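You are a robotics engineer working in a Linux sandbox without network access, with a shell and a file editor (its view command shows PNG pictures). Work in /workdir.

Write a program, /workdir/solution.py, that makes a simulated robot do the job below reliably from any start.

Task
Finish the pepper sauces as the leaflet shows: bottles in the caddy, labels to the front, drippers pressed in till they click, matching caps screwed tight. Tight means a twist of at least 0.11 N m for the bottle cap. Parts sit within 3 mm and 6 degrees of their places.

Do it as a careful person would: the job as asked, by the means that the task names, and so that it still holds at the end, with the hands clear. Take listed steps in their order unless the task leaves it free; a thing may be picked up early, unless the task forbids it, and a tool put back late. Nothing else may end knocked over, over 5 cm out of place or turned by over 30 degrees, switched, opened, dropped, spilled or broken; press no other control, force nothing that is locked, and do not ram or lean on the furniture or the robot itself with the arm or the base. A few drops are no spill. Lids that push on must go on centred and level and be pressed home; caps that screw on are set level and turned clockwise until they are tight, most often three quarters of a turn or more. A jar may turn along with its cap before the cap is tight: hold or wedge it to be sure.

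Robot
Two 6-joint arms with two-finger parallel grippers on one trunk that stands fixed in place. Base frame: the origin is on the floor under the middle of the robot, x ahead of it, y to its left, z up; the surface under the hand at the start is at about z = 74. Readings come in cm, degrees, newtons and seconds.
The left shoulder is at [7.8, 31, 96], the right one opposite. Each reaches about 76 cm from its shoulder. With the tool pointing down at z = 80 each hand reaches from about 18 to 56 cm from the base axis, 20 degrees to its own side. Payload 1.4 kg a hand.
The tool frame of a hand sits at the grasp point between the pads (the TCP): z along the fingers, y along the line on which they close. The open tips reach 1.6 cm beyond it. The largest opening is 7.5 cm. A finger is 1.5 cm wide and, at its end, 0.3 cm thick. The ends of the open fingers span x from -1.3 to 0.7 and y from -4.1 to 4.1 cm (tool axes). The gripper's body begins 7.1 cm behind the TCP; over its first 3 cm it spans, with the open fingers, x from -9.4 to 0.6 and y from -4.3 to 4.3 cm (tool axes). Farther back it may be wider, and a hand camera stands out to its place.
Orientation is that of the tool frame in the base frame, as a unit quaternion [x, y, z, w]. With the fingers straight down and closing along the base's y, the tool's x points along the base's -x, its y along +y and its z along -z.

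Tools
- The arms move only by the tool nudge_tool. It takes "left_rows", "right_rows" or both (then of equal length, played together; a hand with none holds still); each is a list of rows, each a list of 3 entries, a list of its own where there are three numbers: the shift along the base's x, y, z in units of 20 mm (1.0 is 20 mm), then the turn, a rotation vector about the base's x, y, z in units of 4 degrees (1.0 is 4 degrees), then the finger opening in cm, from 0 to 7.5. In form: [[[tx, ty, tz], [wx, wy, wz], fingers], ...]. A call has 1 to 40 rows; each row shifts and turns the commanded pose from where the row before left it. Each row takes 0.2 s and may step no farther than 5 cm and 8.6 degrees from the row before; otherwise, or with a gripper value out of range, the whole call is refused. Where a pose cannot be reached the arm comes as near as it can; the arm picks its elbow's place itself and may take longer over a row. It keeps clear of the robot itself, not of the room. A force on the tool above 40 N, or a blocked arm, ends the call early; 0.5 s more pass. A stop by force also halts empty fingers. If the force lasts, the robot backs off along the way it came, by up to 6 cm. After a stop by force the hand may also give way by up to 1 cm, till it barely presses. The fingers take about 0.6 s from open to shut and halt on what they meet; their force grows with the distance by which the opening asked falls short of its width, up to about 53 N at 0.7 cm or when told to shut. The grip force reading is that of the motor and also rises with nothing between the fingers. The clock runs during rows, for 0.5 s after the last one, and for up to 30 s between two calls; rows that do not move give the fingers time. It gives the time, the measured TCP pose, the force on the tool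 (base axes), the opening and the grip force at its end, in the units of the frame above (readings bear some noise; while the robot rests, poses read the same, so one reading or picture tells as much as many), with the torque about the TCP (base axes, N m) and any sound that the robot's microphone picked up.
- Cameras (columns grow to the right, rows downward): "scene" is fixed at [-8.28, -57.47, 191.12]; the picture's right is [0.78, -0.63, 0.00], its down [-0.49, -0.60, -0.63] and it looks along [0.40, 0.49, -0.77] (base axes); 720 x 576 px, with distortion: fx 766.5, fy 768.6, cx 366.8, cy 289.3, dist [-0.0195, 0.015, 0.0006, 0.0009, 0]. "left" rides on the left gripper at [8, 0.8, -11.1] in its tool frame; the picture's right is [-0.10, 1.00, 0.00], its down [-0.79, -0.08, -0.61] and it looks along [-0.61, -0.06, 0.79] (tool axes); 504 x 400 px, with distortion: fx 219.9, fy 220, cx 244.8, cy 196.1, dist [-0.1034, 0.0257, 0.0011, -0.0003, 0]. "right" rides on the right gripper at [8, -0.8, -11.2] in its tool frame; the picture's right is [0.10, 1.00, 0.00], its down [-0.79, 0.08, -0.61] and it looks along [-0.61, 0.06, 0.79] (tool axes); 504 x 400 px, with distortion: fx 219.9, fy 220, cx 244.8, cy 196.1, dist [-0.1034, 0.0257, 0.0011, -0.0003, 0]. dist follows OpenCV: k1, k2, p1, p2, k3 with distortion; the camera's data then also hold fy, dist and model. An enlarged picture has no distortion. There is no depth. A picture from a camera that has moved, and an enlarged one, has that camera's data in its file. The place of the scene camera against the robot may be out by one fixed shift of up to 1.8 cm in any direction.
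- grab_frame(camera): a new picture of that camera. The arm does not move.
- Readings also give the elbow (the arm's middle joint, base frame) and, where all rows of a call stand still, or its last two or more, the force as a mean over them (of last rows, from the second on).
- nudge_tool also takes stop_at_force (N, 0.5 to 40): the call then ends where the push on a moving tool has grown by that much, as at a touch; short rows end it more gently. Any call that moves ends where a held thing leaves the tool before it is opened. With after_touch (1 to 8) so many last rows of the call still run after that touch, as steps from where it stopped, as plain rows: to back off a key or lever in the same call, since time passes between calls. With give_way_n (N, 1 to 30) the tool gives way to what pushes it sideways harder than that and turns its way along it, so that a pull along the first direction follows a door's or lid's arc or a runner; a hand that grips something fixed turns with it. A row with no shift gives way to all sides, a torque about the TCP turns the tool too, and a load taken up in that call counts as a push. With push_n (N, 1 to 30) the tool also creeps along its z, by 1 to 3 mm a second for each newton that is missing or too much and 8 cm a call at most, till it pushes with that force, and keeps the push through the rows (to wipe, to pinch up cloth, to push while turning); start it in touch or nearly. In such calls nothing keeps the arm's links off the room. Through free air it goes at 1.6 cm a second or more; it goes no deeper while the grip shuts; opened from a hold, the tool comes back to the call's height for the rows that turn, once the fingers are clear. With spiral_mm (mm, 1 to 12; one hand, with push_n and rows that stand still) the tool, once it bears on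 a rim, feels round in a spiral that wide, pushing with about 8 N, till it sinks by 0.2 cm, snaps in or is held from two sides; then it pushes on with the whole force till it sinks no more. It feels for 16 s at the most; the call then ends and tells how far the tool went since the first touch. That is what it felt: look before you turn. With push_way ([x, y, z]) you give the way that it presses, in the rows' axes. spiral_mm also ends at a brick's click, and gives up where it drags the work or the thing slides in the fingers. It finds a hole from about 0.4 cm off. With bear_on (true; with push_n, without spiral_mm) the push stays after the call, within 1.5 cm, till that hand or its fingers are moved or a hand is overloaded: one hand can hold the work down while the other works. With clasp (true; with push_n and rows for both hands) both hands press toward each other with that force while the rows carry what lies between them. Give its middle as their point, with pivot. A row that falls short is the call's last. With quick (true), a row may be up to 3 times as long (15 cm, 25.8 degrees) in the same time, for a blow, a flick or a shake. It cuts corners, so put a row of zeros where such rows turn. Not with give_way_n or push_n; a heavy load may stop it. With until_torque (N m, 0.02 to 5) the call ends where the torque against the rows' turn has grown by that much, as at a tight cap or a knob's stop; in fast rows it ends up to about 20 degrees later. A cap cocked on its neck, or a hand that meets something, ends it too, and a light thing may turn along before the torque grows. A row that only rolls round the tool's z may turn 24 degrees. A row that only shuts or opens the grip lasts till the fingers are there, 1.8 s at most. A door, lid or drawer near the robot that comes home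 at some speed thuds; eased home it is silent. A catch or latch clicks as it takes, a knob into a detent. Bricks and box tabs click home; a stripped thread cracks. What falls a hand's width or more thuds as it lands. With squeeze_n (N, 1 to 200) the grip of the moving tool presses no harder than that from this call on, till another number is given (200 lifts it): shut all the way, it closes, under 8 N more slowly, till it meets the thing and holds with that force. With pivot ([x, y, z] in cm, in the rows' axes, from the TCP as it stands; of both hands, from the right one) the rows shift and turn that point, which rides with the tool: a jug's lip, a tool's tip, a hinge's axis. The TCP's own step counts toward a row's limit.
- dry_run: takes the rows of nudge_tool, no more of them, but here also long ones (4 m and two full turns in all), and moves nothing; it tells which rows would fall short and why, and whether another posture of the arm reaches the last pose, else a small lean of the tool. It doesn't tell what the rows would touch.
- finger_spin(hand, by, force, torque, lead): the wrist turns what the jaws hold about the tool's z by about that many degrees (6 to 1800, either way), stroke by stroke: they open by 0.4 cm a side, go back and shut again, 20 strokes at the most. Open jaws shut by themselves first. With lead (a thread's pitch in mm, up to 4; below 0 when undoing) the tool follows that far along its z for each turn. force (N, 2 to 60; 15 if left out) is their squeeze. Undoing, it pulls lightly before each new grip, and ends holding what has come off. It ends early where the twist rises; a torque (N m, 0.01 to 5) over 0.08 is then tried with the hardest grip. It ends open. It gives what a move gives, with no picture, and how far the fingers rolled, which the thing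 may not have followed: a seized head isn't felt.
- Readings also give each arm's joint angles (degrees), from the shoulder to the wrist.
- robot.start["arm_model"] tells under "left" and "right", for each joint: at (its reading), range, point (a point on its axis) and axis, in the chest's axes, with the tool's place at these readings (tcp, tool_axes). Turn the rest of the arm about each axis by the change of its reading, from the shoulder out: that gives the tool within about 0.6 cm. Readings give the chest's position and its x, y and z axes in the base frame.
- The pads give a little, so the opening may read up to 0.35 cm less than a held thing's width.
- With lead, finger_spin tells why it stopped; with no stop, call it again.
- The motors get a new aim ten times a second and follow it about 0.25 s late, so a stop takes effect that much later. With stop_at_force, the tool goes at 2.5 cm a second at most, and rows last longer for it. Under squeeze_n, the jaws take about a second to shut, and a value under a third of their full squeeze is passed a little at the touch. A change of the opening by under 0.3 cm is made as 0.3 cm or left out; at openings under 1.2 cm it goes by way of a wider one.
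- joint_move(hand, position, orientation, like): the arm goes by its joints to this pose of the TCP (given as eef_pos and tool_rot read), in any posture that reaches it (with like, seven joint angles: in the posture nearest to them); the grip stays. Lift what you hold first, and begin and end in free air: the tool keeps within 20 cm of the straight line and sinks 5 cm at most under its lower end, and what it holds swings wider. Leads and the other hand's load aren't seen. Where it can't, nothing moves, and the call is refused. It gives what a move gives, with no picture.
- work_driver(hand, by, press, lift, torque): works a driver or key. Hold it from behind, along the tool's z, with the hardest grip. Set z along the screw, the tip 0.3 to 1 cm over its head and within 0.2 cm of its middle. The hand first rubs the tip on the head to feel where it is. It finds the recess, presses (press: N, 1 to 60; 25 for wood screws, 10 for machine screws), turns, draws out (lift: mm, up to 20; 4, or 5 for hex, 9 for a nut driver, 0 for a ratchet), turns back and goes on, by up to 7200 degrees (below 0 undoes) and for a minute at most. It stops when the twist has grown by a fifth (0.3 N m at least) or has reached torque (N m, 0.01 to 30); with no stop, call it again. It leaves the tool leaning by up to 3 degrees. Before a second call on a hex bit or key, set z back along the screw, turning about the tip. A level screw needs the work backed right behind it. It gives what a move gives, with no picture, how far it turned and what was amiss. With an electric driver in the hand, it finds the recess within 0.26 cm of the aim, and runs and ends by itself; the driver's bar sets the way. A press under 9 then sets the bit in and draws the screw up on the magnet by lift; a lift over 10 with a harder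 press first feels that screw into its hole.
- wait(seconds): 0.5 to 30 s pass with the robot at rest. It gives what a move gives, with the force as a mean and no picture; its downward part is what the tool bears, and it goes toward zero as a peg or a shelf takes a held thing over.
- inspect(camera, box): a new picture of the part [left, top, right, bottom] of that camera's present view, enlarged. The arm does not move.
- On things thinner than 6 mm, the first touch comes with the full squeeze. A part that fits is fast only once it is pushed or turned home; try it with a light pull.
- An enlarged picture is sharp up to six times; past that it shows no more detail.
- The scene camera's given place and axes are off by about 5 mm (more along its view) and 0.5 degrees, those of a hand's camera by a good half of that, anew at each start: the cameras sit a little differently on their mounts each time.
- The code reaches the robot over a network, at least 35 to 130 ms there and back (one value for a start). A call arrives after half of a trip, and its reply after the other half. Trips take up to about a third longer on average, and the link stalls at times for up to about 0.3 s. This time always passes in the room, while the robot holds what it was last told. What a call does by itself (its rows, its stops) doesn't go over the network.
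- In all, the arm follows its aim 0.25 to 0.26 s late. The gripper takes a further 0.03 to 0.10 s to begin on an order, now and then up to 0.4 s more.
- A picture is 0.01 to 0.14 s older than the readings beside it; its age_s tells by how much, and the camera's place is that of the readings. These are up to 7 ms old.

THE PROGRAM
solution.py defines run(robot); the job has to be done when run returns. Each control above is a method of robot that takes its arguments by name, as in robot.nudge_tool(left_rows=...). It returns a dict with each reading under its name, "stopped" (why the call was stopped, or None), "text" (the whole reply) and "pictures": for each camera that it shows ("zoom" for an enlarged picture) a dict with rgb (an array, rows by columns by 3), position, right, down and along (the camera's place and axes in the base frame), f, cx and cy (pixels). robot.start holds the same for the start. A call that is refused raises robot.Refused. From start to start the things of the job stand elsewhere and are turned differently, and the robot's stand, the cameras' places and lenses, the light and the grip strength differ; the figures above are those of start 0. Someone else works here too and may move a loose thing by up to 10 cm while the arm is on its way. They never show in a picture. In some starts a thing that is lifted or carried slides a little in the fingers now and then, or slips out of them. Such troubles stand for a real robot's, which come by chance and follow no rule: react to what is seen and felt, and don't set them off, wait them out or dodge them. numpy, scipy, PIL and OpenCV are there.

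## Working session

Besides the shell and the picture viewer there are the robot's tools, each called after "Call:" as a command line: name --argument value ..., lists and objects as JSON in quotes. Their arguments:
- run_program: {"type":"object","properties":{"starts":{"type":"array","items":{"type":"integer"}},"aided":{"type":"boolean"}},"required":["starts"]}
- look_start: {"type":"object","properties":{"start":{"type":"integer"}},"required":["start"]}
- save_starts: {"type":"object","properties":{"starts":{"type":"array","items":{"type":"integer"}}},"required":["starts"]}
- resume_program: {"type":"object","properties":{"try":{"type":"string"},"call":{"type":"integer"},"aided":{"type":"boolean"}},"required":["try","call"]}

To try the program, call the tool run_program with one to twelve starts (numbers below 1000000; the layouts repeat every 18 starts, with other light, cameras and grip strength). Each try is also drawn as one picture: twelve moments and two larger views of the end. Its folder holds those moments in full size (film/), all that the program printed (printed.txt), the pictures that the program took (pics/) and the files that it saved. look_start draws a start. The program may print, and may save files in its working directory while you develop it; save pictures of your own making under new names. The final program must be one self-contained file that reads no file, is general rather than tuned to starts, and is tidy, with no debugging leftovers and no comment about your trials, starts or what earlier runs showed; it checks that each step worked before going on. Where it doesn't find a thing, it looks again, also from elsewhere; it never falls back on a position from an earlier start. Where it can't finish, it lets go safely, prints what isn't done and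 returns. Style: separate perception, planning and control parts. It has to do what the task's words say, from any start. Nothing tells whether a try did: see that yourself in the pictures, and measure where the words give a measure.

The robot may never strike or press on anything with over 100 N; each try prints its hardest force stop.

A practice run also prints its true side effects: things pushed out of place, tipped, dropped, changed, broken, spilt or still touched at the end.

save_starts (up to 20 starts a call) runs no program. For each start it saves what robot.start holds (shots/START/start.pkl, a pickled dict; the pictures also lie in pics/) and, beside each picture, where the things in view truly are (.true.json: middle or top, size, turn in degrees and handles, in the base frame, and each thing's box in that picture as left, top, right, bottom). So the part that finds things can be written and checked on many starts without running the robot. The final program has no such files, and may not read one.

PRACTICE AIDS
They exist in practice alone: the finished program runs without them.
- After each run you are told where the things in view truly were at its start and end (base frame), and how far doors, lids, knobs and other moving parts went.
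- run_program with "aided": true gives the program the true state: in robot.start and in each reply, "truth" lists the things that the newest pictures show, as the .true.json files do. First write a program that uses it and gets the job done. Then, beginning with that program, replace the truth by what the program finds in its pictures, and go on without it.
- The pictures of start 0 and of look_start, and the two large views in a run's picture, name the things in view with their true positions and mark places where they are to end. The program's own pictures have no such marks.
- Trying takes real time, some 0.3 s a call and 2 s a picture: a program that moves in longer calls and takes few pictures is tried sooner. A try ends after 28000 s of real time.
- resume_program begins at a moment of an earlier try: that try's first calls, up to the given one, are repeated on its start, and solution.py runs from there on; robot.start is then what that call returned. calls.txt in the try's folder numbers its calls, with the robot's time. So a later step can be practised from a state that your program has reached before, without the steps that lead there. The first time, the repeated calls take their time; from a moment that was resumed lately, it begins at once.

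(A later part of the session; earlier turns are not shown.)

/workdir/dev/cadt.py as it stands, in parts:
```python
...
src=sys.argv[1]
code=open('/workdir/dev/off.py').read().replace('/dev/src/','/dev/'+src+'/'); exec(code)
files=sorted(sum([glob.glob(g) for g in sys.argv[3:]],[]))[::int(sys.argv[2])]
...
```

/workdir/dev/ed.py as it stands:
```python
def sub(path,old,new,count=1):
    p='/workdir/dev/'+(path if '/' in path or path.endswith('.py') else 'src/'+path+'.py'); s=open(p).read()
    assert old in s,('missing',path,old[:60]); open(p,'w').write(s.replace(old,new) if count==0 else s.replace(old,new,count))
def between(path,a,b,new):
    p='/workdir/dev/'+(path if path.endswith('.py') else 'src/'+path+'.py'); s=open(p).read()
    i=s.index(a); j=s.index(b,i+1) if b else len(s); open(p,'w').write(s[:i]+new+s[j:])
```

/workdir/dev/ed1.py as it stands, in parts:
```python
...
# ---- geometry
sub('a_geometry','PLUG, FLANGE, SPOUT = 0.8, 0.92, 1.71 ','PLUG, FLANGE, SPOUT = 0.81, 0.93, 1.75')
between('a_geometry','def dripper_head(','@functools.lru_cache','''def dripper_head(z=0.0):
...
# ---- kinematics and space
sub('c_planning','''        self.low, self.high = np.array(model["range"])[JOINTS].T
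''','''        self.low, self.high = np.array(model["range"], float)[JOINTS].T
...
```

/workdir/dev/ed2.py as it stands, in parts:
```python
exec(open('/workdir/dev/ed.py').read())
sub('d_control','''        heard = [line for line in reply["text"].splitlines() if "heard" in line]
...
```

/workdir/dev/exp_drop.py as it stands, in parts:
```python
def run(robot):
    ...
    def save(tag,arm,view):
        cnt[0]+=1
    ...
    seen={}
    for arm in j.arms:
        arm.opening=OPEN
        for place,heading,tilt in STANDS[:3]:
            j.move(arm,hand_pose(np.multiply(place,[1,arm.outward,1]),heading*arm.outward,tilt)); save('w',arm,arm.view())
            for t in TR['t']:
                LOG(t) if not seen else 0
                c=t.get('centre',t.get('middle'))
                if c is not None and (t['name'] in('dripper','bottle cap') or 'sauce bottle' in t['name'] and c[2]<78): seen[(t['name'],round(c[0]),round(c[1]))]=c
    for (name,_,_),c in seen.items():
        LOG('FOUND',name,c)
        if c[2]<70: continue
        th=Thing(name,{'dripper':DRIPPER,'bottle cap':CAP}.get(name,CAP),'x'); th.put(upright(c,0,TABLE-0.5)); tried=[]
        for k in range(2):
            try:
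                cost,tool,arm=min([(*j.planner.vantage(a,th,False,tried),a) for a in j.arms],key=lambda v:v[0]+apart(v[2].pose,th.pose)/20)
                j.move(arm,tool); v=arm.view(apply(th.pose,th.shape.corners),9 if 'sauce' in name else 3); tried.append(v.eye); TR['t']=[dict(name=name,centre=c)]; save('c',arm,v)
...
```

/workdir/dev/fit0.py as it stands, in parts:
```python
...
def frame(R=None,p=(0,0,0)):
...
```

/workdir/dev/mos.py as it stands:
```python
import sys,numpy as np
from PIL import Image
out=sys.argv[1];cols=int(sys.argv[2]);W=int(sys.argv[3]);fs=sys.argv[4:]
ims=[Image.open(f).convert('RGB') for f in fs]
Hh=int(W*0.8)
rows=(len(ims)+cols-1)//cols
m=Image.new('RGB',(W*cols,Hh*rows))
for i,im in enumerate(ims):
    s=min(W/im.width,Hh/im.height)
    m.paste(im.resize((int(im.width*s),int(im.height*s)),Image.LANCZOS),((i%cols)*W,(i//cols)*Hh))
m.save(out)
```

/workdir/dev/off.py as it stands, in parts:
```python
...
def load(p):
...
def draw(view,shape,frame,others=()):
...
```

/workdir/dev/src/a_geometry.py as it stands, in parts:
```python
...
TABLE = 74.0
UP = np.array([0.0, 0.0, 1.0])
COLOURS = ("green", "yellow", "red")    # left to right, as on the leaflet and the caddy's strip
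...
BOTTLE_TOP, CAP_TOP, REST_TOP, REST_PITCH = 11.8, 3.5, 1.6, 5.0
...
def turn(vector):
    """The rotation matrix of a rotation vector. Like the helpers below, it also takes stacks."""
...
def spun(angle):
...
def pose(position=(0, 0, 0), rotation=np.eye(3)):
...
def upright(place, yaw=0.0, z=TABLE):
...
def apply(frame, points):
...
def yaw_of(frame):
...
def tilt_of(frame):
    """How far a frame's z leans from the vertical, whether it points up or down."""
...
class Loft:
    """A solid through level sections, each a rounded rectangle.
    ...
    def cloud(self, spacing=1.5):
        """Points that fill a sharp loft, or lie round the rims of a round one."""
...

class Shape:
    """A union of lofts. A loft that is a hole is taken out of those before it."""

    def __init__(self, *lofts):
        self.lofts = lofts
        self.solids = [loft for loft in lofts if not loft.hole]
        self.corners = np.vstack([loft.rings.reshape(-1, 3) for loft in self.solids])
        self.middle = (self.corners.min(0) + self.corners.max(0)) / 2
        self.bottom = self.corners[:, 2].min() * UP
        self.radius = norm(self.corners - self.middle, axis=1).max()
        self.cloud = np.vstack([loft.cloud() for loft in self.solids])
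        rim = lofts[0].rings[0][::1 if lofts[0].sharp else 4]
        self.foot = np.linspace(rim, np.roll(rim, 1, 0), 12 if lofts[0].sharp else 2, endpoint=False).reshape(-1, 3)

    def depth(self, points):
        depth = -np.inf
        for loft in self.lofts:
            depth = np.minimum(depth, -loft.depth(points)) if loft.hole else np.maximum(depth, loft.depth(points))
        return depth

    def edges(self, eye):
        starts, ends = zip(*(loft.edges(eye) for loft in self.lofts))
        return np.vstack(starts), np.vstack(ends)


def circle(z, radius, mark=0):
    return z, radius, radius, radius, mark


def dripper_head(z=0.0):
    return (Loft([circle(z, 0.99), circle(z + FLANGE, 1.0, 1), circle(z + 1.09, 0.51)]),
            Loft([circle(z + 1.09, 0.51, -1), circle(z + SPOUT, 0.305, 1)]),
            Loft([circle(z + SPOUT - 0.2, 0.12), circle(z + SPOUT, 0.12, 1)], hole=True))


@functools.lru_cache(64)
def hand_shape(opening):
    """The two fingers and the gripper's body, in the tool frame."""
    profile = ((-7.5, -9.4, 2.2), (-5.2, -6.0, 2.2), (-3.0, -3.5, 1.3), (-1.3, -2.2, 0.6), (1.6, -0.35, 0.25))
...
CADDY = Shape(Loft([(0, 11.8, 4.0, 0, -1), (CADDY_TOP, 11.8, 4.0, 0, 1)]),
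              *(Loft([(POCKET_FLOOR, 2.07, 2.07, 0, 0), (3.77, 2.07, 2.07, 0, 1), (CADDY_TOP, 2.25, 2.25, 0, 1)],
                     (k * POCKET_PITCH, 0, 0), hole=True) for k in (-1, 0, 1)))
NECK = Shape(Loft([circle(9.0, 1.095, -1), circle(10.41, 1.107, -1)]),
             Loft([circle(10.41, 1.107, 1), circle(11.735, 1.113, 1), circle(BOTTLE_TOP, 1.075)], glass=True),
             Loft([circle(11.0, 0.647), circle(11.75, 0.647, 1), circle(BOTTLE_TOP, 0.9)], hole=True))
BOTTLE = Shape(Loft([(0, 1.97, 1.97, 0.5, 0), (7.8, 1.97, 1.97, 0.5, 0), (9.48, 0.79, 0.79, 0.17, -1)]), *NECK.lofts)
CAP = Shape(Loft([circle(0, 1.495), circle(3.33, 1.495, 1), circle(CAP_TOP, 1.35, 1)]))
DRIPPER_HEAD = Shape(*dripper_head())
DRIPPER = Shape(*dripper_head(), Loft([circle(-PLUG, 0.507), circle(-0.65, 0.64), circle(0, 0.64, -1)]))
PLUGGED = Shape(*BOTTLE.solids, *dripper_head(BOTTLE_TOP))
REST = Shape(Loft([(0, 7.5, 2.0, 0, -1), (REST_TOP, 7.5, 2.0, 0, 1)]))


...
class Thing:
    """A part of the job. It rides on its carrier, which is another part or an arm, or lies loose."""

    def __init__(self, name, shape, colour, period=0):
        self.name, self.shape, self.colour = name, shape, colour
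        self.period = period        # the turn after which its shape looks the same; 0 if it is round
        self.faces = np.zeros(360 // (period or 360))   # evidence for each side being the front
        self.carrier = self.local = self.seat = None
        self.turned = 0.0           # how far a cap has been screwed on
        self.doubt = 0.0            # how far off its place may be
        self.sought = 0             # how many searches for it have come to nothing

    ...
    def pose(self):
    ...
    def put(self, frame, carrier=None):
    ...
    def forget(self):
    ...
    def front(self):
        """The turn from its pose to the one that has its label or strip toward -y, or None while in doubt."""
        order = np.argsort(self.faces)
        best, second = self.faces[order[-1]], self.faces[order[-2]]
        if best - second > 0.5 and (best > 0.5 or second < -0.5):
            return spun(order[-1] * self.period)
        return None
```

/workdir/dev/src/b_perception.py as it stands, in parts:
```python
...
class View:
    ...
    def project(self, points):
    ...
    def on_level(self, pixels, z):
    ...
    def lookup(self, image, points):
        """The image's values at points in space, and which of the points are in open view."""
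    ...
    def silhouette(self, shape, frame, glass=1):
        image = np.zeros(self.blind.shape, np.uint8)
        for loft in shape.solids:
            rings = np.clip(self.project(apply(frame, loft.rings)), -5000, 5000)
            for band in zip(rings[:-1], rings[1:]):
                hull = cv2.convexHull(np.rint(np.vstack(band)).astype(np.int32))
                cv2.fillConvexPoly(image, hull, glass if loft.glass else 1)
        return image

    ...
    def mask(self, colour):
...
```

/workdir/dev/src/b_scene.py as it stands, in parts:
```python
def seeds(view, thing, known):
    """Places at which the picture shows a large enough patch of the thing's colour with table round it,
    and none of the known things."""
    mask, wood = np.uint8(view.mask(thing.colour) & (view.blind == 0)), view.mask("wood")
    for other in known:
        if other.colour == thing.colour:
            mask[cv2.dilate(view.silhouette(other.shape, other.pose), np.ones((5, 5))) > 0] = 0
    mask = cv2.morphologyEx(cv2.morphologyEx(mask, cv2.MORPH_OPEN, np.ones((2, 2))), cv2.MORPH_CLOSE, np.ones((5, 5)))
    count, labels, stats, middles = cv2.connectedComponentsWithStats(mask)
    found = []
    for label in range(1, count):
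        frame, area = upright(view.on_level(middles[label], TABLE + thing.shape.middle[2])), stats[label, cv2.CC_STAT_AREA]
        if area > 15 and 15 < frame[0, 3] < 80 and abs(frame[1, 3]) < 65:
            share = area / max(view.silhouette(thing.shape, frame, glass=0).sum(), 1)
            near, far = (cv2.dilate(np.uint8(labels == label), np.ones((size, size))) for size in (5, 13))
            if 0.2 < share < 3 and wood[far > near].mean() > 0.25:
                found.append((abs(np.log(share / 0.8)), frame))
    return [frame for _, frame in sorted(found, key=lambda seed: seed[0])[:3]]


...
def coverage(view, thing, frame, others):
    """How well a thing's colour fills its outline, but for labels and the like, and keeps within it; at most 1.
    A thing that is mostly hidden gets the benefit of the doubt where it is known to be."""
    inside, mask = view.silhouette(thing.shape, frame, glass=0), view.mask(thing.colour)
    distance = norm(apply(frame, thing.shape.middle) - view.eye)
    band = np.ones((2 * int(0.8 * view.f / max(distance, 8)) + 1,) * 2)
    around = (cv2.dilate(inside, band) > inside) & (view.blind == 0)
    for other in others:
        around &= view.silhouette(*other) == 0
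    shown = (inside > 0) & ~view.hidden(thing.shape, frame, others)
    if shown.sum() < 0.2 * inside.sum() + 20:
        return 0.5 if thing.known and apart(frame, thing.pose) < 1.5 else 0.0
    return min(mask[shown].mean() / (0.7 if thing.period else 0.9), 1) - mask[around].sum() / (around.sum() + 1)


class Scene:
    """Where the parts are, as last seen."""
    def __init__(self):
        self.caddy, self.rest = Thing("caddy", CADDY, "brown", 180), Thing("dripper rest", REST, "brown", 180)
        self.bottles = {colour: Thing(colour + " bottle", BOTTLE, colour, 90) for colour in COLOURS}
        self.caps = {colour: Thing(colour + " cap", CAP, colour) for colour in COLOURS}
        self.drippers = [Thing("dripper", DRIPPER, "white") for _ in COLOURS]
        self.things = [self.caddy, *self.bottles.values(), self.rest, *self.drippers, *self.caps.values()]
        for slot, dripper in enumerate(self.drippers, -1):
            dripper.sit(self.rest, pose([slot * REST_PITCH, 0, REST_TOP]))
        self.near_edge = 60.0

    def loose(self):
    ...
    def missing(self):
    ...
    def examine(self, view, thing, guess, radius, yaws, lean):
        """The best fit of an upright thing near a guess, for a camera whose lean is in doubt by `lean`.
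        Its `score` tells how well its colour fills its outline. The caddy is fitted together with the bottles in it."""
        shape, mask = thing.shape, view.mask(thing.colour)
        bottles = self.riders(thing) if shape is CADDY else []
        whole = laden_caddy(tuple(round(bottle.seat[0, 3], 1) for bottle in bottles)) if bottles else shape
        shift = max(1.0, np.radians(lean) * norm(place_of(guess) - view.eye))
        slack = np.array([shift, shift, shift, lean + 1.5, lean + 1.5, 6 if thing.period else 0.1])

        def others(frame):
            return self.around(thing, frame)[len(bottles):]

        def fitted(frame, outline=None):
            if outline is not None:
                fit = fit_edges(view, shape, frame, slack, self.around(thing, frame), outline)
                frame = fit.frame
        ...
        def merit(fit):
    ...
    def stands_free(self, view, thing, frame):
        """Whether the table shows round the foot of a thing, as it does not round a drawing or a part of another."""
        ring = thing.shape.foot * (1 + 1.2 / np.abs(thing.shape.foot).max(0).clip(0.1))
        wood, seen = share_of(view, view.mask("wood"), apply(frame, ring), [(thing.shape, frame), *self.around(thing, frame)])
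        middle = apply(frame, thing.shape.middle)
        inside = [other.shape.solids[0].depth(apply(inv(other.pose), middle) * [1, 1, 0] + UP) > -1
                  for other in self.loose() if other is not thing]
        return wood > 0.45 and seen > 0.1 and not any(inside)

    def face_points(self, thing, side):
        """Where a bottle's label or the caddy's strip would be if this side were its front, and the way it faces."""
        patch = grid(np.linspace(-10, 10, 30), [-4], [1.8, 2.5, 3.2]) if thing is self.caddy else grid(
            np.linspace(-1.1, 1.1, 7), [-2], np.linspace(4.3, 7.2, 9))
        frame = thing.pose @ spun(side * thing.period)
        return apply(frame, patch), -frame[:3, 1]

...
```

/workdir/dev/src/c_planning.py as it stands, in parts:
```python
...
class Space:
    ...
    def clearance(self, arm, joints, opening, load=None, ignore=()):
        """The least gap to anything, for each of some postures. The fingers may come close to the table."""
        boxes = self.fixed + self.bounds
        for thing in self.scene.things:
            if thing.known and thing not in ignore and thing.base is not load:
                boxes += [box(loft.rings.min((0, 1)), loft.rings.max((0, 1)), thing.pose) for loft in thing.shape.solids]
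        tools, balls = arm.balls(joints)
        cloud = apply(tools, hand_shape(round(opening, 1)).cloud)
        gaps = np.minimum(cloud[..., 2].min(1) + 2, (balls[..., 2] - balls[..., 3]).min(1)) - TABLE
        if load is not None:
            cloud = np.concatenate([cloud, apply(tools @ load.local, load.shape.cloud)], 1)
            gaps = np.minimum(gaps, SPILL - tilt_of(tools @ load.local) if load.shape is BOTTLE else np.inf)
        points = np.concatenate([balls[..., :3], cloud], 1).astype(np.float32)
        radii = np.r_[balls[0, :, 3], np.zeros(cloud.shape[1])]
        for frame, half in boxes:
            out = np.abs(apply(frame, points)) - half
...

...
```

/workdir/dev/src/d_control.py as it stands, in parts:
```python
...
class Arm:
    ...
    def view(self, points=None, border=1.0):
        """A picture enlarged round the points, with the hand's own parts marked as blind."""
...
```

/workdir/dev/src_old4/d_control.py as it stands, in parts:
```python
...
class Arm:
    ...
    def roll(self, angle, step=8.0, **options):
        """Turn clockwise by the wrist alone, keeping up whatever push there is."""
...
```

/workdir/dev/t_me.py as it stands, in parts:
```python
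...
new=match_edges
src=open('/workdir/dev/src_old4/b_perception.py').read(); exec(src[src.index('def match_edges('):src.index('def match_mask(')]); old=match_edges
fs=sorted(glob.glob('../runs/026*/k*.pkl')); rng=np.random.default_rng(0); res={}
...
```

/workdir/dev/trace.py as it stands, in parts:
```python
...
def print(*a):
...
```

```bash
cd /workdir/dev; cat > /tmp/e.py <<'EOF'
exec(open('/workdir/dev/ed.py').read())
between('a_geometry','class Shape:','def circle(','''class Shape:
    """A union of lofts, of which one that is a hole is taken out of those before it.

    It looks the same after a turn of `period` about z, or is round. With a `lean` it is a part that has
    fallen over by that much, its top toward x; `kind` is then the shape of the part as it stands.
    """

    def __init__(self, *lofts, period=0, lean=0, kind=None):
        self.lofts, self.period, self.lean, self.kind = lofts, period, lean, kind or self
        self.solids = [loft for loft in lofts if not loft.hole]
        corners = np.vstack([loft.rings.reshape(-1, 3) for loft in self.solids])
        self.tipping = pose(rotation=turn([0, lean, 0])) @ pose(-kind.middle) if lean else pose()
        self.corners = apply(self.tipping, corners)
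        low, high = self.corners.min(0), self.corners.max(0)
        self.middle, self.bottom = (low + high) / 2, low[2] * UP
        self.radius = norm(self.corners - self.middle, axis=1).max()
        self.cloud = apply(self.tipping, np.vstack([loft.cloud() for loft in self.solids]))
        first = Loft([(z, *high[:2], 0, 0) for z in (low[2], high[2])]) if lean else lofts[0]
        rim = first.rings[0][::1 if first.sharp else 4]
        self.foot = np.linspace(rim, np.roll(rim, 1, 0), 12 if first.sharp else 2, endpoint=False).reshape(-1, 3)

    def resting(self, place, yaw=0.0):
        """Its pose on the table."""
        return upright(place, yaw, TABLE - self.bottom[2])

    def depth(self, points):
        depth, points = -np.inf, apply(inv(self.tipping), points) if self.lean else points
        for loft in self.lofts:
            depth = np.minimum(depth, -loft.depth(points)) if loft.hole else np.maximum(depth, loft.depth(points))
        return depth

    def edges(self, eye):
        starts, ends = zip(*(loft.edges(apply(inv(self.tipping), eye)) for loft in self.lofts))
        return apply(self.tipping, np.vstack(starts)), apply(self.tipping, np.vstack(ends))


''')
sub('a_geometry','''hole=True) for k in (-1, 0, 1)))''','''hole=True) for k in (-1, 0, 1)), period=180)''')
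sub('a_geometry','''(9.48, 0.79, 0.79, 0.17, -1)]), *NECK.lofts)''','''(9.48, 0.79, 0.79, 0.17, -1)]), *NECK.lofts, period=90)''')
sub('a_geometry','''(REST_TOP, 7.5, 2.0, 0, 1)]))
''','''(REST_TOP, 7.5, 2.0, 0, 1)]), period=180)

# The ways in which a part can come to lie on the table, the upright one first.
CAP_HOLLOW = Loft([circle(-1, 1.22), circle(0, 1.22, 1), circle(2, 1.22)], hole=True)
LIES = {kind: [kind, *(Shape(*kind.lofts, *more, period=360 * (lean < 180), lean=lean, kind=kind) for lean in leans)]
        for kind, more, leans in ((BOTTLE, [], [90]), (DRIPPER, [], [62, 90, 130]), (CAP, [CAP_HOLLOW], [90, 180]))}
''')
sub('a_geometry','''    def __init__(self, name, shape, colour, period=0):
        self.name, self.shape, self.colour = name, shape, colour
        self.period = period        # the turn after which its shape looks the same; 0 if it is round
        self.faces = np.zeros(360 // (period or 360))   # evidence for each side being the front
''','''    def __init__(self, name, shape, colour):
        self.name, self.shape, self.colour = name, shape, colour
        self.faces = np.zeros(360 // (shape.period or 360))     # evidence for each side being the front
        self.astray = False         # whether it has got away, and so may lie any way up
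''')
sub('a_geometry','''order[-1] * self.period''','''order[-1] * self.shape.period''')
sub('b_perception','''apply(frame, loft.rings)''','''apply(frame @ shape.tipping, loft.rings)''')
sub('b_scene','''Thing("caddy", CADDY, "brown", 180), Thing("dripper rest", REST, "brown", 180)''','''Thing("caddy", CADDY, "brown"), Thing("dripper rest", REST, "brown")''')
sub('b_scene','''BOTTLE, colour, 90)''','''BOTTLE, colour)''')
sub('b_scene','''(0.7 if thing.period else 0.9)''','''(0.9 if thing.shape.kind is CAP else 0.7)''')
sub('b_scene','''6 if thing.period else 0.1''','''6 if shape.period else 0.1''')
sub('b_scene','''spun(side * thing.period)''','''spun(side * thing.shape.period)''')
sub('b_scene','''        frame, area = upright(view.on_level(middles[label], TABLE + thing.shape.middle[2])), stats[label, cv2.CC_STAT_AREA]
''','''        frame = thing.shape.resting(view.on_level(middles[label], TABLE + (thing.shape.middle - thing.shape.bottom)[2]))
        area = stats[label, cv2.CC_STAT_AREA]
''')
sub('b_scene','''        inside = [other.shape.solids[0].depth(apply(inv(other.pose), middle) * [1, 1, 0] + UP) > -1
                  for other in self.loose() if other is not thing]
''','''        inside = [(np.abs(apply(inv(other.pose), middle)[:2]) < other.shape.foot[:, :2].max(0) + 0.5).all()
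                  for other in self.loose() if other is not thing]
''')
sub('c_planning','''loft.rings.max((0, 1)), thing.pose) for loft in thing.shape.solids]''','''loft.rings.max((0, 1)), thing.pose @ thing.shape.tipping)
                          for loft in thing.shape.solids]''')
EOF
python3 /tmp/e.py
cat > lie.py <<'EOF'
import time
exec(open('/workdir/dev/off.py').read())
files=sorted(sum([glob.glob(g) for g in sys.argv[2:]],[])); ims=[]
for p in files:
    v,k=load(p); t=k['truth'][0]; c=np.array(t['centre']); kind={'dripper':DRIPPER,'bottle cap':CAP}.get(t['name'],BOTTLE)
    if kind is DRIPPER: col='white'
    else:
        px=v.project(c).astype(int); col=max(COLOURS,key=lambda x:v.mask(x)[max(px[1]-40,0):px[1]+40,max(px[0]-40,0):px[0]+40].sum())
    sc=Scene(); th=Thing('x',kind,col); sc.things=[th]; t0=time.time(); res=[]
    for shape in LIES[kind]:
        th.shape=shape
        for yaws in ([range(0,shape.period or 1,15)] if shape.period<360 else [range(0,180,15),range(180,360,15)]):
            f=sc.examine(v,th,shape.resting(c),3,yaws,k['lean']); res.append((f.merit(),shape,f))
    res.sort(key=lambda r:-r[0])
    print(p[-12:],col,c[2],'%.1fs'%(time.time()-t0),' | '.join('L%d y%.0f sh%.2f sc%.2f n%d t%.0f z%.1f'%(s.lean,yaw_of(f.frame),f.share,f.score,f.count,tilt_of(f.frame),f.frame[2,3]+s.bottom[2]) for m,s,f in res[:3]),flush=True)
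    im=draw(v,res[0][1],res[0][2].frame); px=v.project(c).astype(int); h=int(v.f*(2.6 if kind is not BOTTLE else 9)/norm(c-v.eye))
    im[cv2.morphologyEx(np.uint8(v.mask(col)),cv2.MORPH_GRADIENT,np.ones((2,2),np.uint8))>0]=(255,0,255)
    im=im[max(px[1]-h,0):px[1]+h,max(px[0]-h,0):px[0]+h]
    if im.size: im=cv2.resize(im,(240,240),interpolation=cv2.INTER_AREA); cv2.putText(im,p.split('start')[1][:-4]+' L%d'%res[0][1].lean,(2,12),0,0.45,(255,255,255),1); Image.fromarray(im).save('/tmp/lie_%s_%s.png'%(sys.argv[1],p.split('start')[1][:-4].replace('/','_')))
EOF
cd ../runs; rm -f /tmp/lie_*; export OMP_NUM_THREADS=1; (python3 ../dev/lie.py a '036_start4/c*.pkl' '036_start13/c*.pkl' '036_start27/c*.pkl' > /tmp/a.txt 2>&1 & python3 ../dev/lie.py a '036_start15/c*.pkl' '036_start24/c*.pkl' > /tmp/b.txt 2>&1; wait); cat /tmp/a.txt /tmp/b.txt | cut -c1-175
```

```text
rt13/c07.pkl white 75.0 1.5s L90 y-128 sh0.58 sc0.95 n90 t0 z73.6 | L62 y-142 sh0.36 sc0.96 n58 t0 z73.5 | L90 y57 sh0.42 sc0.79 n47 t1 z74.6
rt13/c08.pkl white 75.0 1.4s L90 y-128 sh0.97 sc1.00 n152 t0 z73.8 | L130 y-142 sh0.50 sc0.98 n64 t1 z73.5 | L90 y44 sh0.47 sc0.98 n49 t1 z73.5
rt13/c09.pkl green 75.7 1.0s L180 y-0 sh0.91 sc1.00 n160 t1 z74.0 | L0 y-0 sh0.81 sc1.00 n178 t1 z74.1 | L90 y-9 sh0.63 sc0.97 n118 t1 z73.5
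rt13/c10.pkl green 75.7 0.8s L180 y0 sh0.87 sc1.00 n153 t1 z74.0 | L0 y0 sh0.82 sc1.00 n181 t1 z74.1 | L90 y-25 sh0.65 sc0.98 n122 t1 z73.6
rt13/c11.pkl white 75.0 1.7s L90 y63 sh0.92 sc0.94 n152 t1 z74.9 | L90 y-123 sh0.59 sc0.87 n75 t1 z74.8 | L130 y24 sh0.53 sc0.96 n60 t1 z73.7
rt13/c12.pkl white 75.0 1.6s L90 y63 sh0.89 sc0.95 n149 t1 z74.9 | L90 y-123 sh0.56 sc0.95 n69 t2 z73.8 | L130 y17 sh0.57 sc0.91 n68 t1 z74.6
rt13/c13.pkl white 75.0 1.3s L90 y-177 sh0.95 sc0.78 n148 t0 z73.8 | L90 y3 sh0.70 sc0.79 n73 t0 z73.9 | L130 y34 sh0.48 sc0.81 n51 t1 z73.4
rt13/c14.pkl white 75.0 1.4s L90 y-177 sh0.97 sc0.82 n144 t0 z73.8 | L90 y17 sh0.57 sc0.81 n56 t1 z73.1 | L130 y-2 sh0.52 sc0.83 n54 t1 z74.0
rt13/c15.pkl red 75.7 0.8s L180 y-0 sh0.97 sc1.00 n172 t1 z74.1 | L0 y-0 sh0.83 sc1.00 n184 t1 z74.3 | L90 y10 sh0.68 sc0.97 n128 t3 z73.7
rt13/c16.pkl red 75.7 1.0s L180 y0 sh0.97 sc1.00 n169 t1 z74.0 | L0 y0 sh0.83 sc1.00 n183 t1 z74.1 | L90 y-30 sh0.61 sc0.98 n115 t0 z73.6
rt27/c07.pkl red 76.0 1.7s L90 y-166 sh0.91 sc0.98 n136 t1 z73.9 | L90 y13 sh0.52 sc0.89 n76 t0 z74.2 | L0 y16 sh0.48 sc0.62 n85 t1 z73.4
rt27/c08.pkl red 76.0 1.8s L90 y-166 sh0.96 sc0.96 n145 t0 z74.1 | L90 y14 sh0.52 sc0.84 n82 t1 z73.9 | L0 y14 sh0.37 sc0.68 n73 t2 z74.5
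rt27/c09.pkl white 75.0 1.3s L90 y-12 sh0.94 sc0.97 n98 t0 z73.4 | L90 y168 sh0.62 sc0.97 n96 t0 z73.4 | L130 y26 sh0.51 sc0.95 n49 t0 z72.5
rt27/c10.pkl white 75.0 1.5s L90 y-13 sh0.95 sc1.00 n97 t0 z73.5 | L90 y168 sh0.64 sc0.99 n94 t0 z73.5 | L130 y-30 sh0.48 sc0.99 n49 t1 z73.8
rt27/c11.pkl yellow 75.5 0.8s L90 y-139 sh0.97 sc0.98 n184 t0 z73.9 | L90 y41 sh0.81 sc0.98 n153 t1 z74.0 | L0 y0 sh0.52 sc0.93 n118 t2 z74.7
rt27/c12.pkl yellow 75.5 0.9s L90 y-139 sh0.92 sc0.99 n180 t0 z73.9 | L90 y41 sh0.81 sc0.99 n160 t1 z74.1 | L0 y0 sh0.48 sc0.96 n112 t5 z74.7
rt27/c13.pkl white 75.0 1.3s L90 y39 sh0.93 sc1.00 n100 t1 z73.7 | L90 y-141 sh0.57 sc0.98 n90 t0 z73.8 | L130 y-105 sh0.45 sc0.98 n48 t0 z73.3
rt27/c14.pkl white 75.0 1.4s L90 y40 sh0.99 sc1.00 n104 t1 z73.7 | L130 y48 sh0.62 sc0.96 n70 t2 z74.7 | L90 y-141 sh0.61 sc0.97 n95 t0 z73.7
rt27/c15.pkl red 75.9 0.9s L180 y0 sh0.89 sc1.00 n160 t1 z74.3 | L0 y0 sh0.80 sc1.00 n151 t2 z74.4 | L90 y7 sh0.67 sc0.98 n118 t1 z74.9
rt27/c16.pkl red 75.9 1.1s L180 y0 sh0.82 sc0.99 n132 t2 z73.0 | L0 y0 sh0.70 sc0.99 n143 t2 z73.1 | L90 y3 sh0.69 sc0.96 n119 t2 z72.0
art4/c07.pkl yellow 76.0 2.3s L90 y-92 sh0.87 sc0.93 n130 t2 z74.0 | L90 y88 sh0.66 sc0.93 n125 t5 z73.2 | L0 y88 sh0.56 sc0.81 n111 t1 z74.3
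art4/c08.pkl yellow 76.0 0.7s L90 y-89 sh0.55 sc0.52 n78 t1 z73.9 | L90 y88 sh0.47 sc0.50 n67 t0 z73.8 | L0 y45 sh0.44 sc0.36 n81 t1 z73.5
art4/c09.pkl white 75.0 1.5s L90 y-177 sh0.96 sc1.00 n149 t0 z73.7 | L90 y3 sh0.72 sc0.97 n78 t0 z73.7 | L130 y167 sh0.61 sc0.99 n70 t1 z73.5
art4/c10.pkl white 75.0 1.3s L90 y-177 sh0.95 sc1.00 n149 t0 z73.7 | L90 y3 sh0.61 sc0.97 n65 t0 z73.7 | L130 y-177 sh0.53 sc0.98 n68 t1 z73.4
art4/c11.pkl green 75.6 0.9s L90 y-177 sh0.73 sc1.00 n154 t0 z74.0 | L90 y-178 sh0.73 sc1.00 n153 t0 z73.9 | L0 y0 sh0.53 sc0.98 n102 t0 z73.5
art4/c12.pkl green 75.6 0.9s L90 y-176 sh0.77 sc0.99 n147 t0 z73.7 | L90 y-177 sh0.76 sc0.99 n145 t0 z73.7 | L180 y-0 sh0.49 sc0.94 n90 t1 z75.1
art4/c13.pkl white 75.0 1.4s L90 y11 sh0.93 sc1.00 n96 t0 z73.5 | L130 y6 sh0.45 sc0.98 n47 t1 z73.9 | L90 y-155 sh0.44 sc0.99 n64 t0 z73.5
art4/c14.pkl white 75.0 1.5s L90 y11 sh0.93 sc1.00 n100 t0 z73.6 | L130 y-7 sh0.55 sc0.96 n60 t2 z74.6 | L62 y25 sh0.52 sc0.98 n73 t1 z73.7
art4/c15.pkl yellow 75.7 0.9s L0 y0 sh0.89 sc0.98 n201 t0 z73.8 | L180 y0 sh0.78 sc0.98 n140 t1 z73.7 | L90 y20 sh0.55 sc0.94 n104 t2 z73.0
art4/c16.pkl yellow 75.7 0.9s L0 y0 sh0.88 sc0.99 n199 t0 z73.9 | L180 y0 sh0.78 sc0.99 n138 t1 z73.8 | L90 y-13 sh0.57 sc0.94 n106 t2 z72.9
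art4/c17.pkl red 75.7 0.9s L0 y-0 sh0.95 sc1.00 n182 t0 z73.6 | L180 y-0 sh0.80 sc1.00 n145 t1 z73.5 | L90 y25 sh0.64 sc0.98 n113 t0 z74.1
art4/c18.pkl red 75.7 0.9s L0 y-0 sh0.94 sc1.00 n178 t1 z73.8 | L180 y0 sh0.79 sc1.00 n140 t1 z73.7 | L90 y-15 sh0.59 sc0.99 n103 t1 z74.2
rt15/c07.pkl green 76.0 1.7s L90 y162 sh0.87 sc0.99 n138 t1 z73.8 | L90 y162 sh0.87 sc0.99 n137 t1 z73.8 | L0 y68 sh0.35 sc0.63 n63 t1 z74.2
rt15/c08.pkl green 76.0 1.9s L90 y164 sh0.81 sc0.99 n123 t1 z73.6 | L90 y165 sh0.78 sc0.99 n120 t2 z73.6 | L0 y3 sh0.37 sc0.75 n71 t1 z74.2
rt15/c09.pkl white 75.0 1.3s L130 y152 sh0.92 sc0.86 n135 t3 z74.2 | L90 y-27 sh0.58 sc0.79 n53 t1 z74.2 | L62 y-9 sh0.52 sc0.86 n50 t0 z73.8
rt15/c10.pkl white 75.0 1.3s L90 y-28 sh0.30 sc0.47 n34 t0 z73.8 | L130 y-42 sh0.25 sc0.51 n29 t0 z73.8 | L90 y137 sh0.21 sc0.50 n39 t0 z75.8
rt15/c11.pkl green 75.5 0.8s L90 y13 sh0.76 sc1.00 n150 t1 z74.1 | L90 y-166 sh0.70 sc0.99 n130 t2 z74.2 | L0 y-0 sh0.37 sc0.64 n82 t2 z73.5
rt15/c12.pkl green 75.5 0.8s L90 y13 sh0.81 sc1.00 n166 t1 z73.8 | L90 y-168 sh0.79 sc0.99 n151 t3 z73.9 | L180 y0 sh0.46 sc0.93 n93 t1 z75.3
rt15/c13.pkl white 75.1 1.3s L62 y37 sh0.88 sc0.99 n137 t1 z73.9 | L90 y29 sh0.55 sc0.99 n60 t0 z74.1 | L130 y-118 sh0.50 sc0.97 n55 t0 z73.5
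rt15/c14.pkl white 75.1 1.2s L62 y36 sh0.91 sc1.00 n139 t2 z74.0 | L90 y44 sh0.60 sc0.99 n65 t1 z74.2 | L130 y-128 sh0.50 sc0.97 n66 t1 z73.8
rt15/c15.pkl yellow 75.5 0.9s L90 y28 sh0.81 sc0.98 n157 t1 z74.2 | L90 y-151 sh0.73 sc0.98 n138 t3 z74.1 | L180 y-0 sh0.54 sc0.78 n98 t1 z74.3
rt15/c16.pkl yellow 75.5 0.9s L90 y29 sh0.85 sc0.99 n164 t1 z74.1 | L90 y-151 sh0.72 sc0.98 n126 t1 z74.0 | L0 y-0 sh0.46 sc0.65 n96 t1 z73.0
rt15/c17.pkl white 75.3 0.6s L130 y-45 sh0.16 sc0.27 n16 t0 z74.0 | L130 y45 sh0.14 sc0.28 n14 t0 z73.9 | L62 y-179 sh0.13 sc0.28 n18 t1 z73.8
rt15/c18.pkl white 75.3 1.3s L0 y-0 sh0.91 sc1.00 n149 t1 z74.1 | L130 y-112 sh0.66 sc1.00 n71 t1 z74.6 | L62 y65 sh0.60 sc1.00 n94 t2 z74.3
rt15/c19.pkl red 75.7 0.9s L180 y0 sh0.99 sc1.00 n180 t1 z74.1 | L0 y-0 sh0.83 sc1.00 n189 t1 z74.2 | L90 y18 sh0.57 sc0.98 n109 t1 z73.6
rt15/c20.pkl red 75.7 0.9s L180 y-0 sh1.00 sc1.00 n182 t1 z74.1 | L0 y-0 sh0.83 sc1.00 n190 t1 z74.2 | L90 y4 sh0.60 sc0.96 n115 t1 z73.6
rt24/c07.pkl white 76.0 1.4s L90 y92 sh0.16 sc0.76 n25 t0 z75.3 | L130 y-56 sh0.16 sc0.75 n17 t0 z74.7 | L62 y116 sh0.13 sc0.79 n21 t1 z74.1
rt24/c08.pkl white 76.0 1.3s L0 y0 sh0.95 sc1.00 n163 t1 z74.4 | L130 y106 sh0.63 sc1.00 n73 t1 z74.8 | L90 y105 sh0.50 sc0.99 n52 t1 z73.2
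rt24/c09.pkl green 75.5 0.8s L90 y179 sh0.93 sc1.00 n183 t0 z73.5 | L90 y179 sh0.91 sc1.00 n179 t0 z73.5 | L0 y0 sh0.47 sc0.97 n112 t2 z74.5
rt24/c10.pkl green 75.5 0.9s L90 y179 sh0.98 sc1.00 n187 t1 z73.5 | L90 y179 sh0.98 sc1.00 n187 t1 z73.5 | L180 y-0 sh0.39 sc0.89 n74 t2 z74.3
rt24/c11.pkl white 75.0 1.5s L90 y-9 sh0.98 sc1.00 n103 t0 z73.2 | L90 y-9 sh0.98 sc1.00 n103 t0 z73.1 | L130 y2 sh0.60 sc0.97 n66 t2 z74.5
rt24/c12.pkl white 75.0 1.5s L90 y-9 sh0.97 sc1.00 n99 t1 z73.3 | L90 y-9 sh0.97 sc1.00 n99 t1 z73.3 | L130 y-18 sh0.47 sc0.99 n50 t1 z73.8
rt24/c13.pkl red 75.7 0.5s L90 y-17 sh0.67 sc0.61 n137 t0 z72.3 | L90 y162 sh0.63 sc0.63 n120 t0 z72.5 | L0 y-0 sh0.51 sc0.30 n132 t2 z74.2
rt24/c14.pkl yellow 75.7 0.8s L180 y-0 sh0.96 sc1.00 n170 t1 z74.2 | L0 y-0 sh0.81 sc1.00 n181 t0 z74.3 | L90 y-79 sh0.68 sc0.97 n128 t1 z73.7
rt24/c15.pkl white 75.0 1.4s L90 y52 sh0.93 sc0.99 n141 t1 z74.0 | L130 y21 sh0.65 sc0.99 n69 t1 z74.0 | L90 y-119 sh0.56 sc0.98 n59 t0 z73.3
rt24/c16.pkl white 75.0 2.0s L90 y52 sh0.92 sc0.99 n143 t1 z74.0 | L130 y32 sh0.55 sc0.99 n64 t2 z74.0 | L62 y64 sh0.53 sc0.97 n84 t1 z73.9
rt24/c17.pkl red 75.7 0.9s L180 y-0 sh0.99 sc1.00 n181 t0 z73.7 | L0 y-0 sh0.81 sc1.00 n185 t1 z73.8 | L90 y-9 sh0.58 sc0.97 n111 t2 z72.9
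rt24/c18.pkl red 75.7 0.9s L180 y-0 sh0.94 sc1.00 n174 t1 z73.6 | L0 y-0 sh0.79 sc1.00 n186 t1 z73.8 | L90 y52 sh0.55 sc0.95 n107 t1 z72.9
```

```bash
cd /tmp; python3 /workdir/dev/mos.py /tmp/m.png 5 310 lie_a_15_c11.png lie_a_15_c12.png lie_a_15_c15.png lie_a_15_c16.png lie_a_4_c11.png lie_a_13_c10.png lie_a_27_c16.png lie_a_27_c12.png lie_a_4_c16.png lie_a_13_c13.png
```

```text
(no output)
```

View /tmp/m.png

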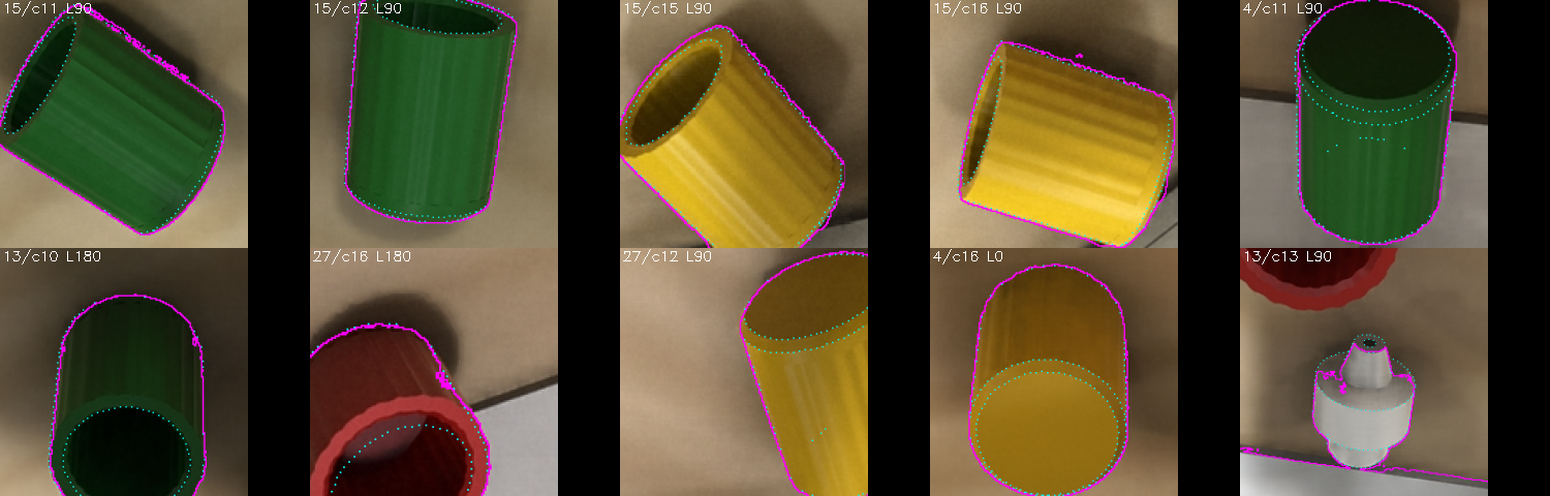

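```bash
cd /workdir/dev; cat > /tmp/e.py <<'EOF'
exec(open('/workdir/dev/ed.py').read())
sub('a_geometry','''CAP = Shape(Loft([circle(0, 1.495), circle(3.33, 1.495, 1), circle(CAP_TOP, 1.35, 1)]))''','''CAP = Shape(Loft([circle(0, 1.495, 1), circle(3.33, 1.495, 1), circle(CAP_TOP, 1.35, 1)]),
            Loft([circle(0, 1.2, 1), circle(0.01, 0.01)], hole=True))''')
between('a_geometry','CAP_HOLLOW =','\n\n@functools','''LIES = {kind: [kind, *(Shape(*kind.lofts, period=360 * (lean < 180), lean=lean, kind=kind) for lean in leans)]
        for kind, leans in ((BOTTLE, [90]), (DRIPPER, [62, 90, 130]), (CAP, [90, 180]))}
''')
EOF
python3 /tmp/e.py; cd ../runs; export OMP_NUM_THREADS=1; (python3 ../dev/lie.py a '036_start4/c*.pkl' '036_start13/c*.pkl' '036_start27/c*.pkl' > /tmp/a.txt 2>&1 & python3 ../dev/lie.py a '036_start15/c*.pkl' '036_start24/c*.pkl' > /tmp/b.txt 2>&1; wait); cat /tmp/a.txt /tmp/b.txt | grep -v "white\| 76.0" | sed 's/ sc[0-9.]*//g; s/ t[0-9]* z[0-9.]*//g' | cut -c1-110
cat > ../dev/wide.py <<'EOF'
exec(open('/workdir/dev/off.py').read())
for d in sorted(glob.glob('036_*')):
    tr={}; views=[load(p) for p in sorted(glob.glob(d+'/w*.pkl'))]
    for v,k in views:
        for t in k['truth']:
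            c=t.get('centre',t.get('middle'))
            if c is not None and c[2]>70 and (t['name'] in('dripper','bottle cap') or 'sauce bottle' in t['name'] and c[2]<78): tr[(t['name'][:10],round(c[0]),round(c[1]))]=np.array(c)
    hits={n:'' for n in tr}; false=[]
    for v,k in views:
        sc=Scene()
        for t in sc.things:
            t.forget()
            if t.name in k['known'] and t.name!='dripper': t.put(k['known'][t.name])
        got={n:'.' for n in tr}; nf=0
        for t in sc.missing():
            if t is sc.drippers[1] or t is sc.drippers[2]: continue
            t.astray=True
            for s in seeds(v,t,[o for o in sc.things if o.known]):
                m=[n for n,c in tr.items() if norm(c[:2]-s[:2,3])<(5 if t.shape is BOTTLE else 3) and (n[0]=='dripper')==(t.shape is DRIPPER) and ('pepper' in n[0])==(t.shape is BOTTLE)]
                for n in m: got[n]='X'
                nf+=not m
        for n in tr: hits[n]+=got[n] if v.lookup(v.blind,tr[n])[1] else ' '
        false.append(nf)
    print(d,false); [print('   ',n,'[%s]'%h) for n,h in hits.items()]
EOF
python3 ../dev/wide.py
```

```text
rt13/c09.pkl green 75.7 1.0s L180 y-0 sh0.82 n175 | L0 y-0 sh0.81 n178 | L90 y3 sh0.61 n132
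rt13/c10.pkl green 75.7 0.9s L0 y0 sh0.82 n181 | L180 y0 sh0.77 n165 | L90 y-22 sh0.59 n128
rt13/c15.pkl red 75.7 0.9s L180 y-0 sh0.87 n188 | L0 y-0 sh0.83 n184 | L90 y10 sh0.61 n133
rt13/c16.pkl red 75.7 0.9s L180 y-0 sh0.86 n182 | L0 y0 sh0.83 n183 | L90 y146 sh0.55 n101
rt27/c11.pkl yellow 75.5 0.8s L90 y-139 sh0.99 n184 | L90 y41 sh0.83 n186 | L0 y0 sh0.52 n118
rt27/c12.pkl yellow 75.5 0.8s L90 y-139 sh0.94 n179 | L90 y41 sh0.83 n190 | L180 y0 sh0.51 n114
rt27/c15.pkl red 75.9 0.8s L0 y0 sh0.80 n151 | L180 y0 sh0.80 n168 | L90 y179 sh0.65 n128
rt27/c16.pkl red 75.9 1.1s L180 y0 sh0.76 n149 | L0 y0 sh0.70 n143 | L90 y-173 sh0.64 n106
art4/c11.pkl green 75.6 0.9s L90 y-178 sh0.75 n153 | L90 y-177 sh0.75 n152 | L0 y0 sh0.53 n102
art4/c12.pkl green 75.6 1.0s L90 y-177 sh0.79 n146 | L90 y-176 sh0.78 n145 | L0 y0 sh0.48 n109
art4/c15.pkl yellow 75.7 1.0s L0 y0 sh0.89 n201 | L180 y0 sh0.74 n162 | L90 y19 sh0.57 n127
art4/c16.pkl yellow 75.7 0.9s L0 y0 sh0.88 n199 | L180 y0 sh0.75 n161 | L90 y-15 sh0.50 n112
art4/c17.pkl red 75.7 0.9s L0 y-0 sh0.95 n182 | L180 y-0 sh0.83 n178 | L90 y-156 sh0.59 n120
art4/c18.pkl red 75.7 1.0s L0 y-0 sh0.94 n178 | L180 y-0 sh0.83 n176 | L90 y165 sh0.58 n115
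rt15/c11.pkl green 75.5 0.9s L90 y13 sh0.78 n178 | L90 y-166 sh0.73 n130 | L180 y0 sh0.38 n80
rt15/c12.pkl green 75.5 0.9s L90 y13 sh0.84 n198 | L90 y-168 sh0.78 n146 | L180 y-0 sh0.47 n112
rt15/c15.pkl yellow 75.5 0.9s L90 y28 sh0.81 n183 | L90 y-152 sh0.77 n138 | L180 y0 sh0.50 n111
rt15/c16.pkl yellow 75.5 0.9s L90 y29 sh0.84 n185 | L90 y-151 sh0.72 n124 | L0 y-0 sh0.46 n96
rt15/c19.pkl red 75.7 0.8s L180 y-0 sh0.83 n183 | L0 y-0 sh0.83 n189 | L90 y30 sh0.57 n128
rt15/c20.pkl red 75.7 0.9s L180 y-0 sh0.87 n193 | L0 y-0 sh0.83 n190 | L90 y-2 sh0.59 n135
rt24/c09.pkl green 75.5 0.8s L90 y179 sh0.95 n183 | L90 y179 sh0.93 n179 | L0 y0 sh0.47 n112
rt24/c10.pkl green 75.5 0.9s L90 y179 sh0.99 n184 | L90 y179 sh0.99 n184 | L180 y-0 sh0.41 n92
rt24/c13.pkl red 75.7 0.5s L90 y163 sh0.66 n120 | L90 y-17 sh0.64 n148 | L0 y-0 sh0.51 n132
rt24/c14.pkl yellow 75.7 0.9s L180 y-0 sh0.82 n177 | L0 y-0 sh0.81 n181 | L90 y-79 sh0.68 n150
rt24/c17.pkl red 75.7 0.9s L180 y-0 sh0.87 n193 | L0 y-0 sh0.81 n185 | L90 y-9 sh0.57 n128
rt24/c18.pkl red 75.7 0.9s L180 y-0 sh0.81 n182 | L0 y-0 sh0.79 n186 | L90 y59 sh0.54 n122
036_start10 [2, 2, 2]
    ('pepper sau', 37, 30) [XXX]
    ('bottle cap', 46, -33) [ X ]
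    ('dripper', 53, -27) [XXX]
    ('bottle cap', 46, -21) [XX ]
    ('dripper', 25, -7) [XX ]
    ('bottle cap', 57, -25) [XXX]
036_start13 [2, 2, 3, 2, 2, 4]
    ('dripper', 24, -14) [   X  ]
    ('bottle cap', 54, -33) [   XXX]
    ('dripper', 27, 12) [XXXXX ]
    ('dripper', 60, -26) [.... .]
    ('bottle cap', 55, -27) [   XXX]
036_start15 [1, 5, 0, 1, 1, 2]
    ('pepper sau', 21, 25) [X     ]
    ('dripper', 64, 16) [......]
    ('bottle cap', 27, -25) [   XX ]
    ('dripper', 26, 45) [X     ]
    ('bottle cap', 50, 26) [XXXXXX]
    ('dripper', 16, 14) [      ]
    ('bottle cap', 39, -19) [X. XXX]
036_start24 [4, 3, 1, 4, 5, 1]
    ('dripper', 22, -19) [   .  ]
    ('bottle cap', 43, -31) [ X XXX]
    ('dripper', 51, -18) [.XXXXX]
    ('bottle cap', 26, 7) [XX XX ]
    ('dripper', 24, -3) [X. X  ]
    ('bottle cap', 28, -18) [ X XX ]
036_start27 [4, 2, 3, 4, 5, 2]
    ('pepper sau', 22, 4) [X  X  ]
    ('dripper', 39, -37) [   .XX]
    ('bottle cap', 31, -2) [XX XXX]
    ('dripper', 25, -15) [ X .  ]
    ('bottle cap', 61, -29) [XXXX X]
036_start4 [3, 1, 0, 2, 4, 1]
    ('pepper sau', 22, 16) [X     ]
    ('dripper', 32, -13) [XX X.X]
    ('bottle cap', 51, -30) [XX XXX]
    ('dripper', 47, -22) [XXXXXX]
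    ('bottle cap', 41, -24) [XX XXX]
    ('bottle cap', 49, -16) [XXX XX]
```

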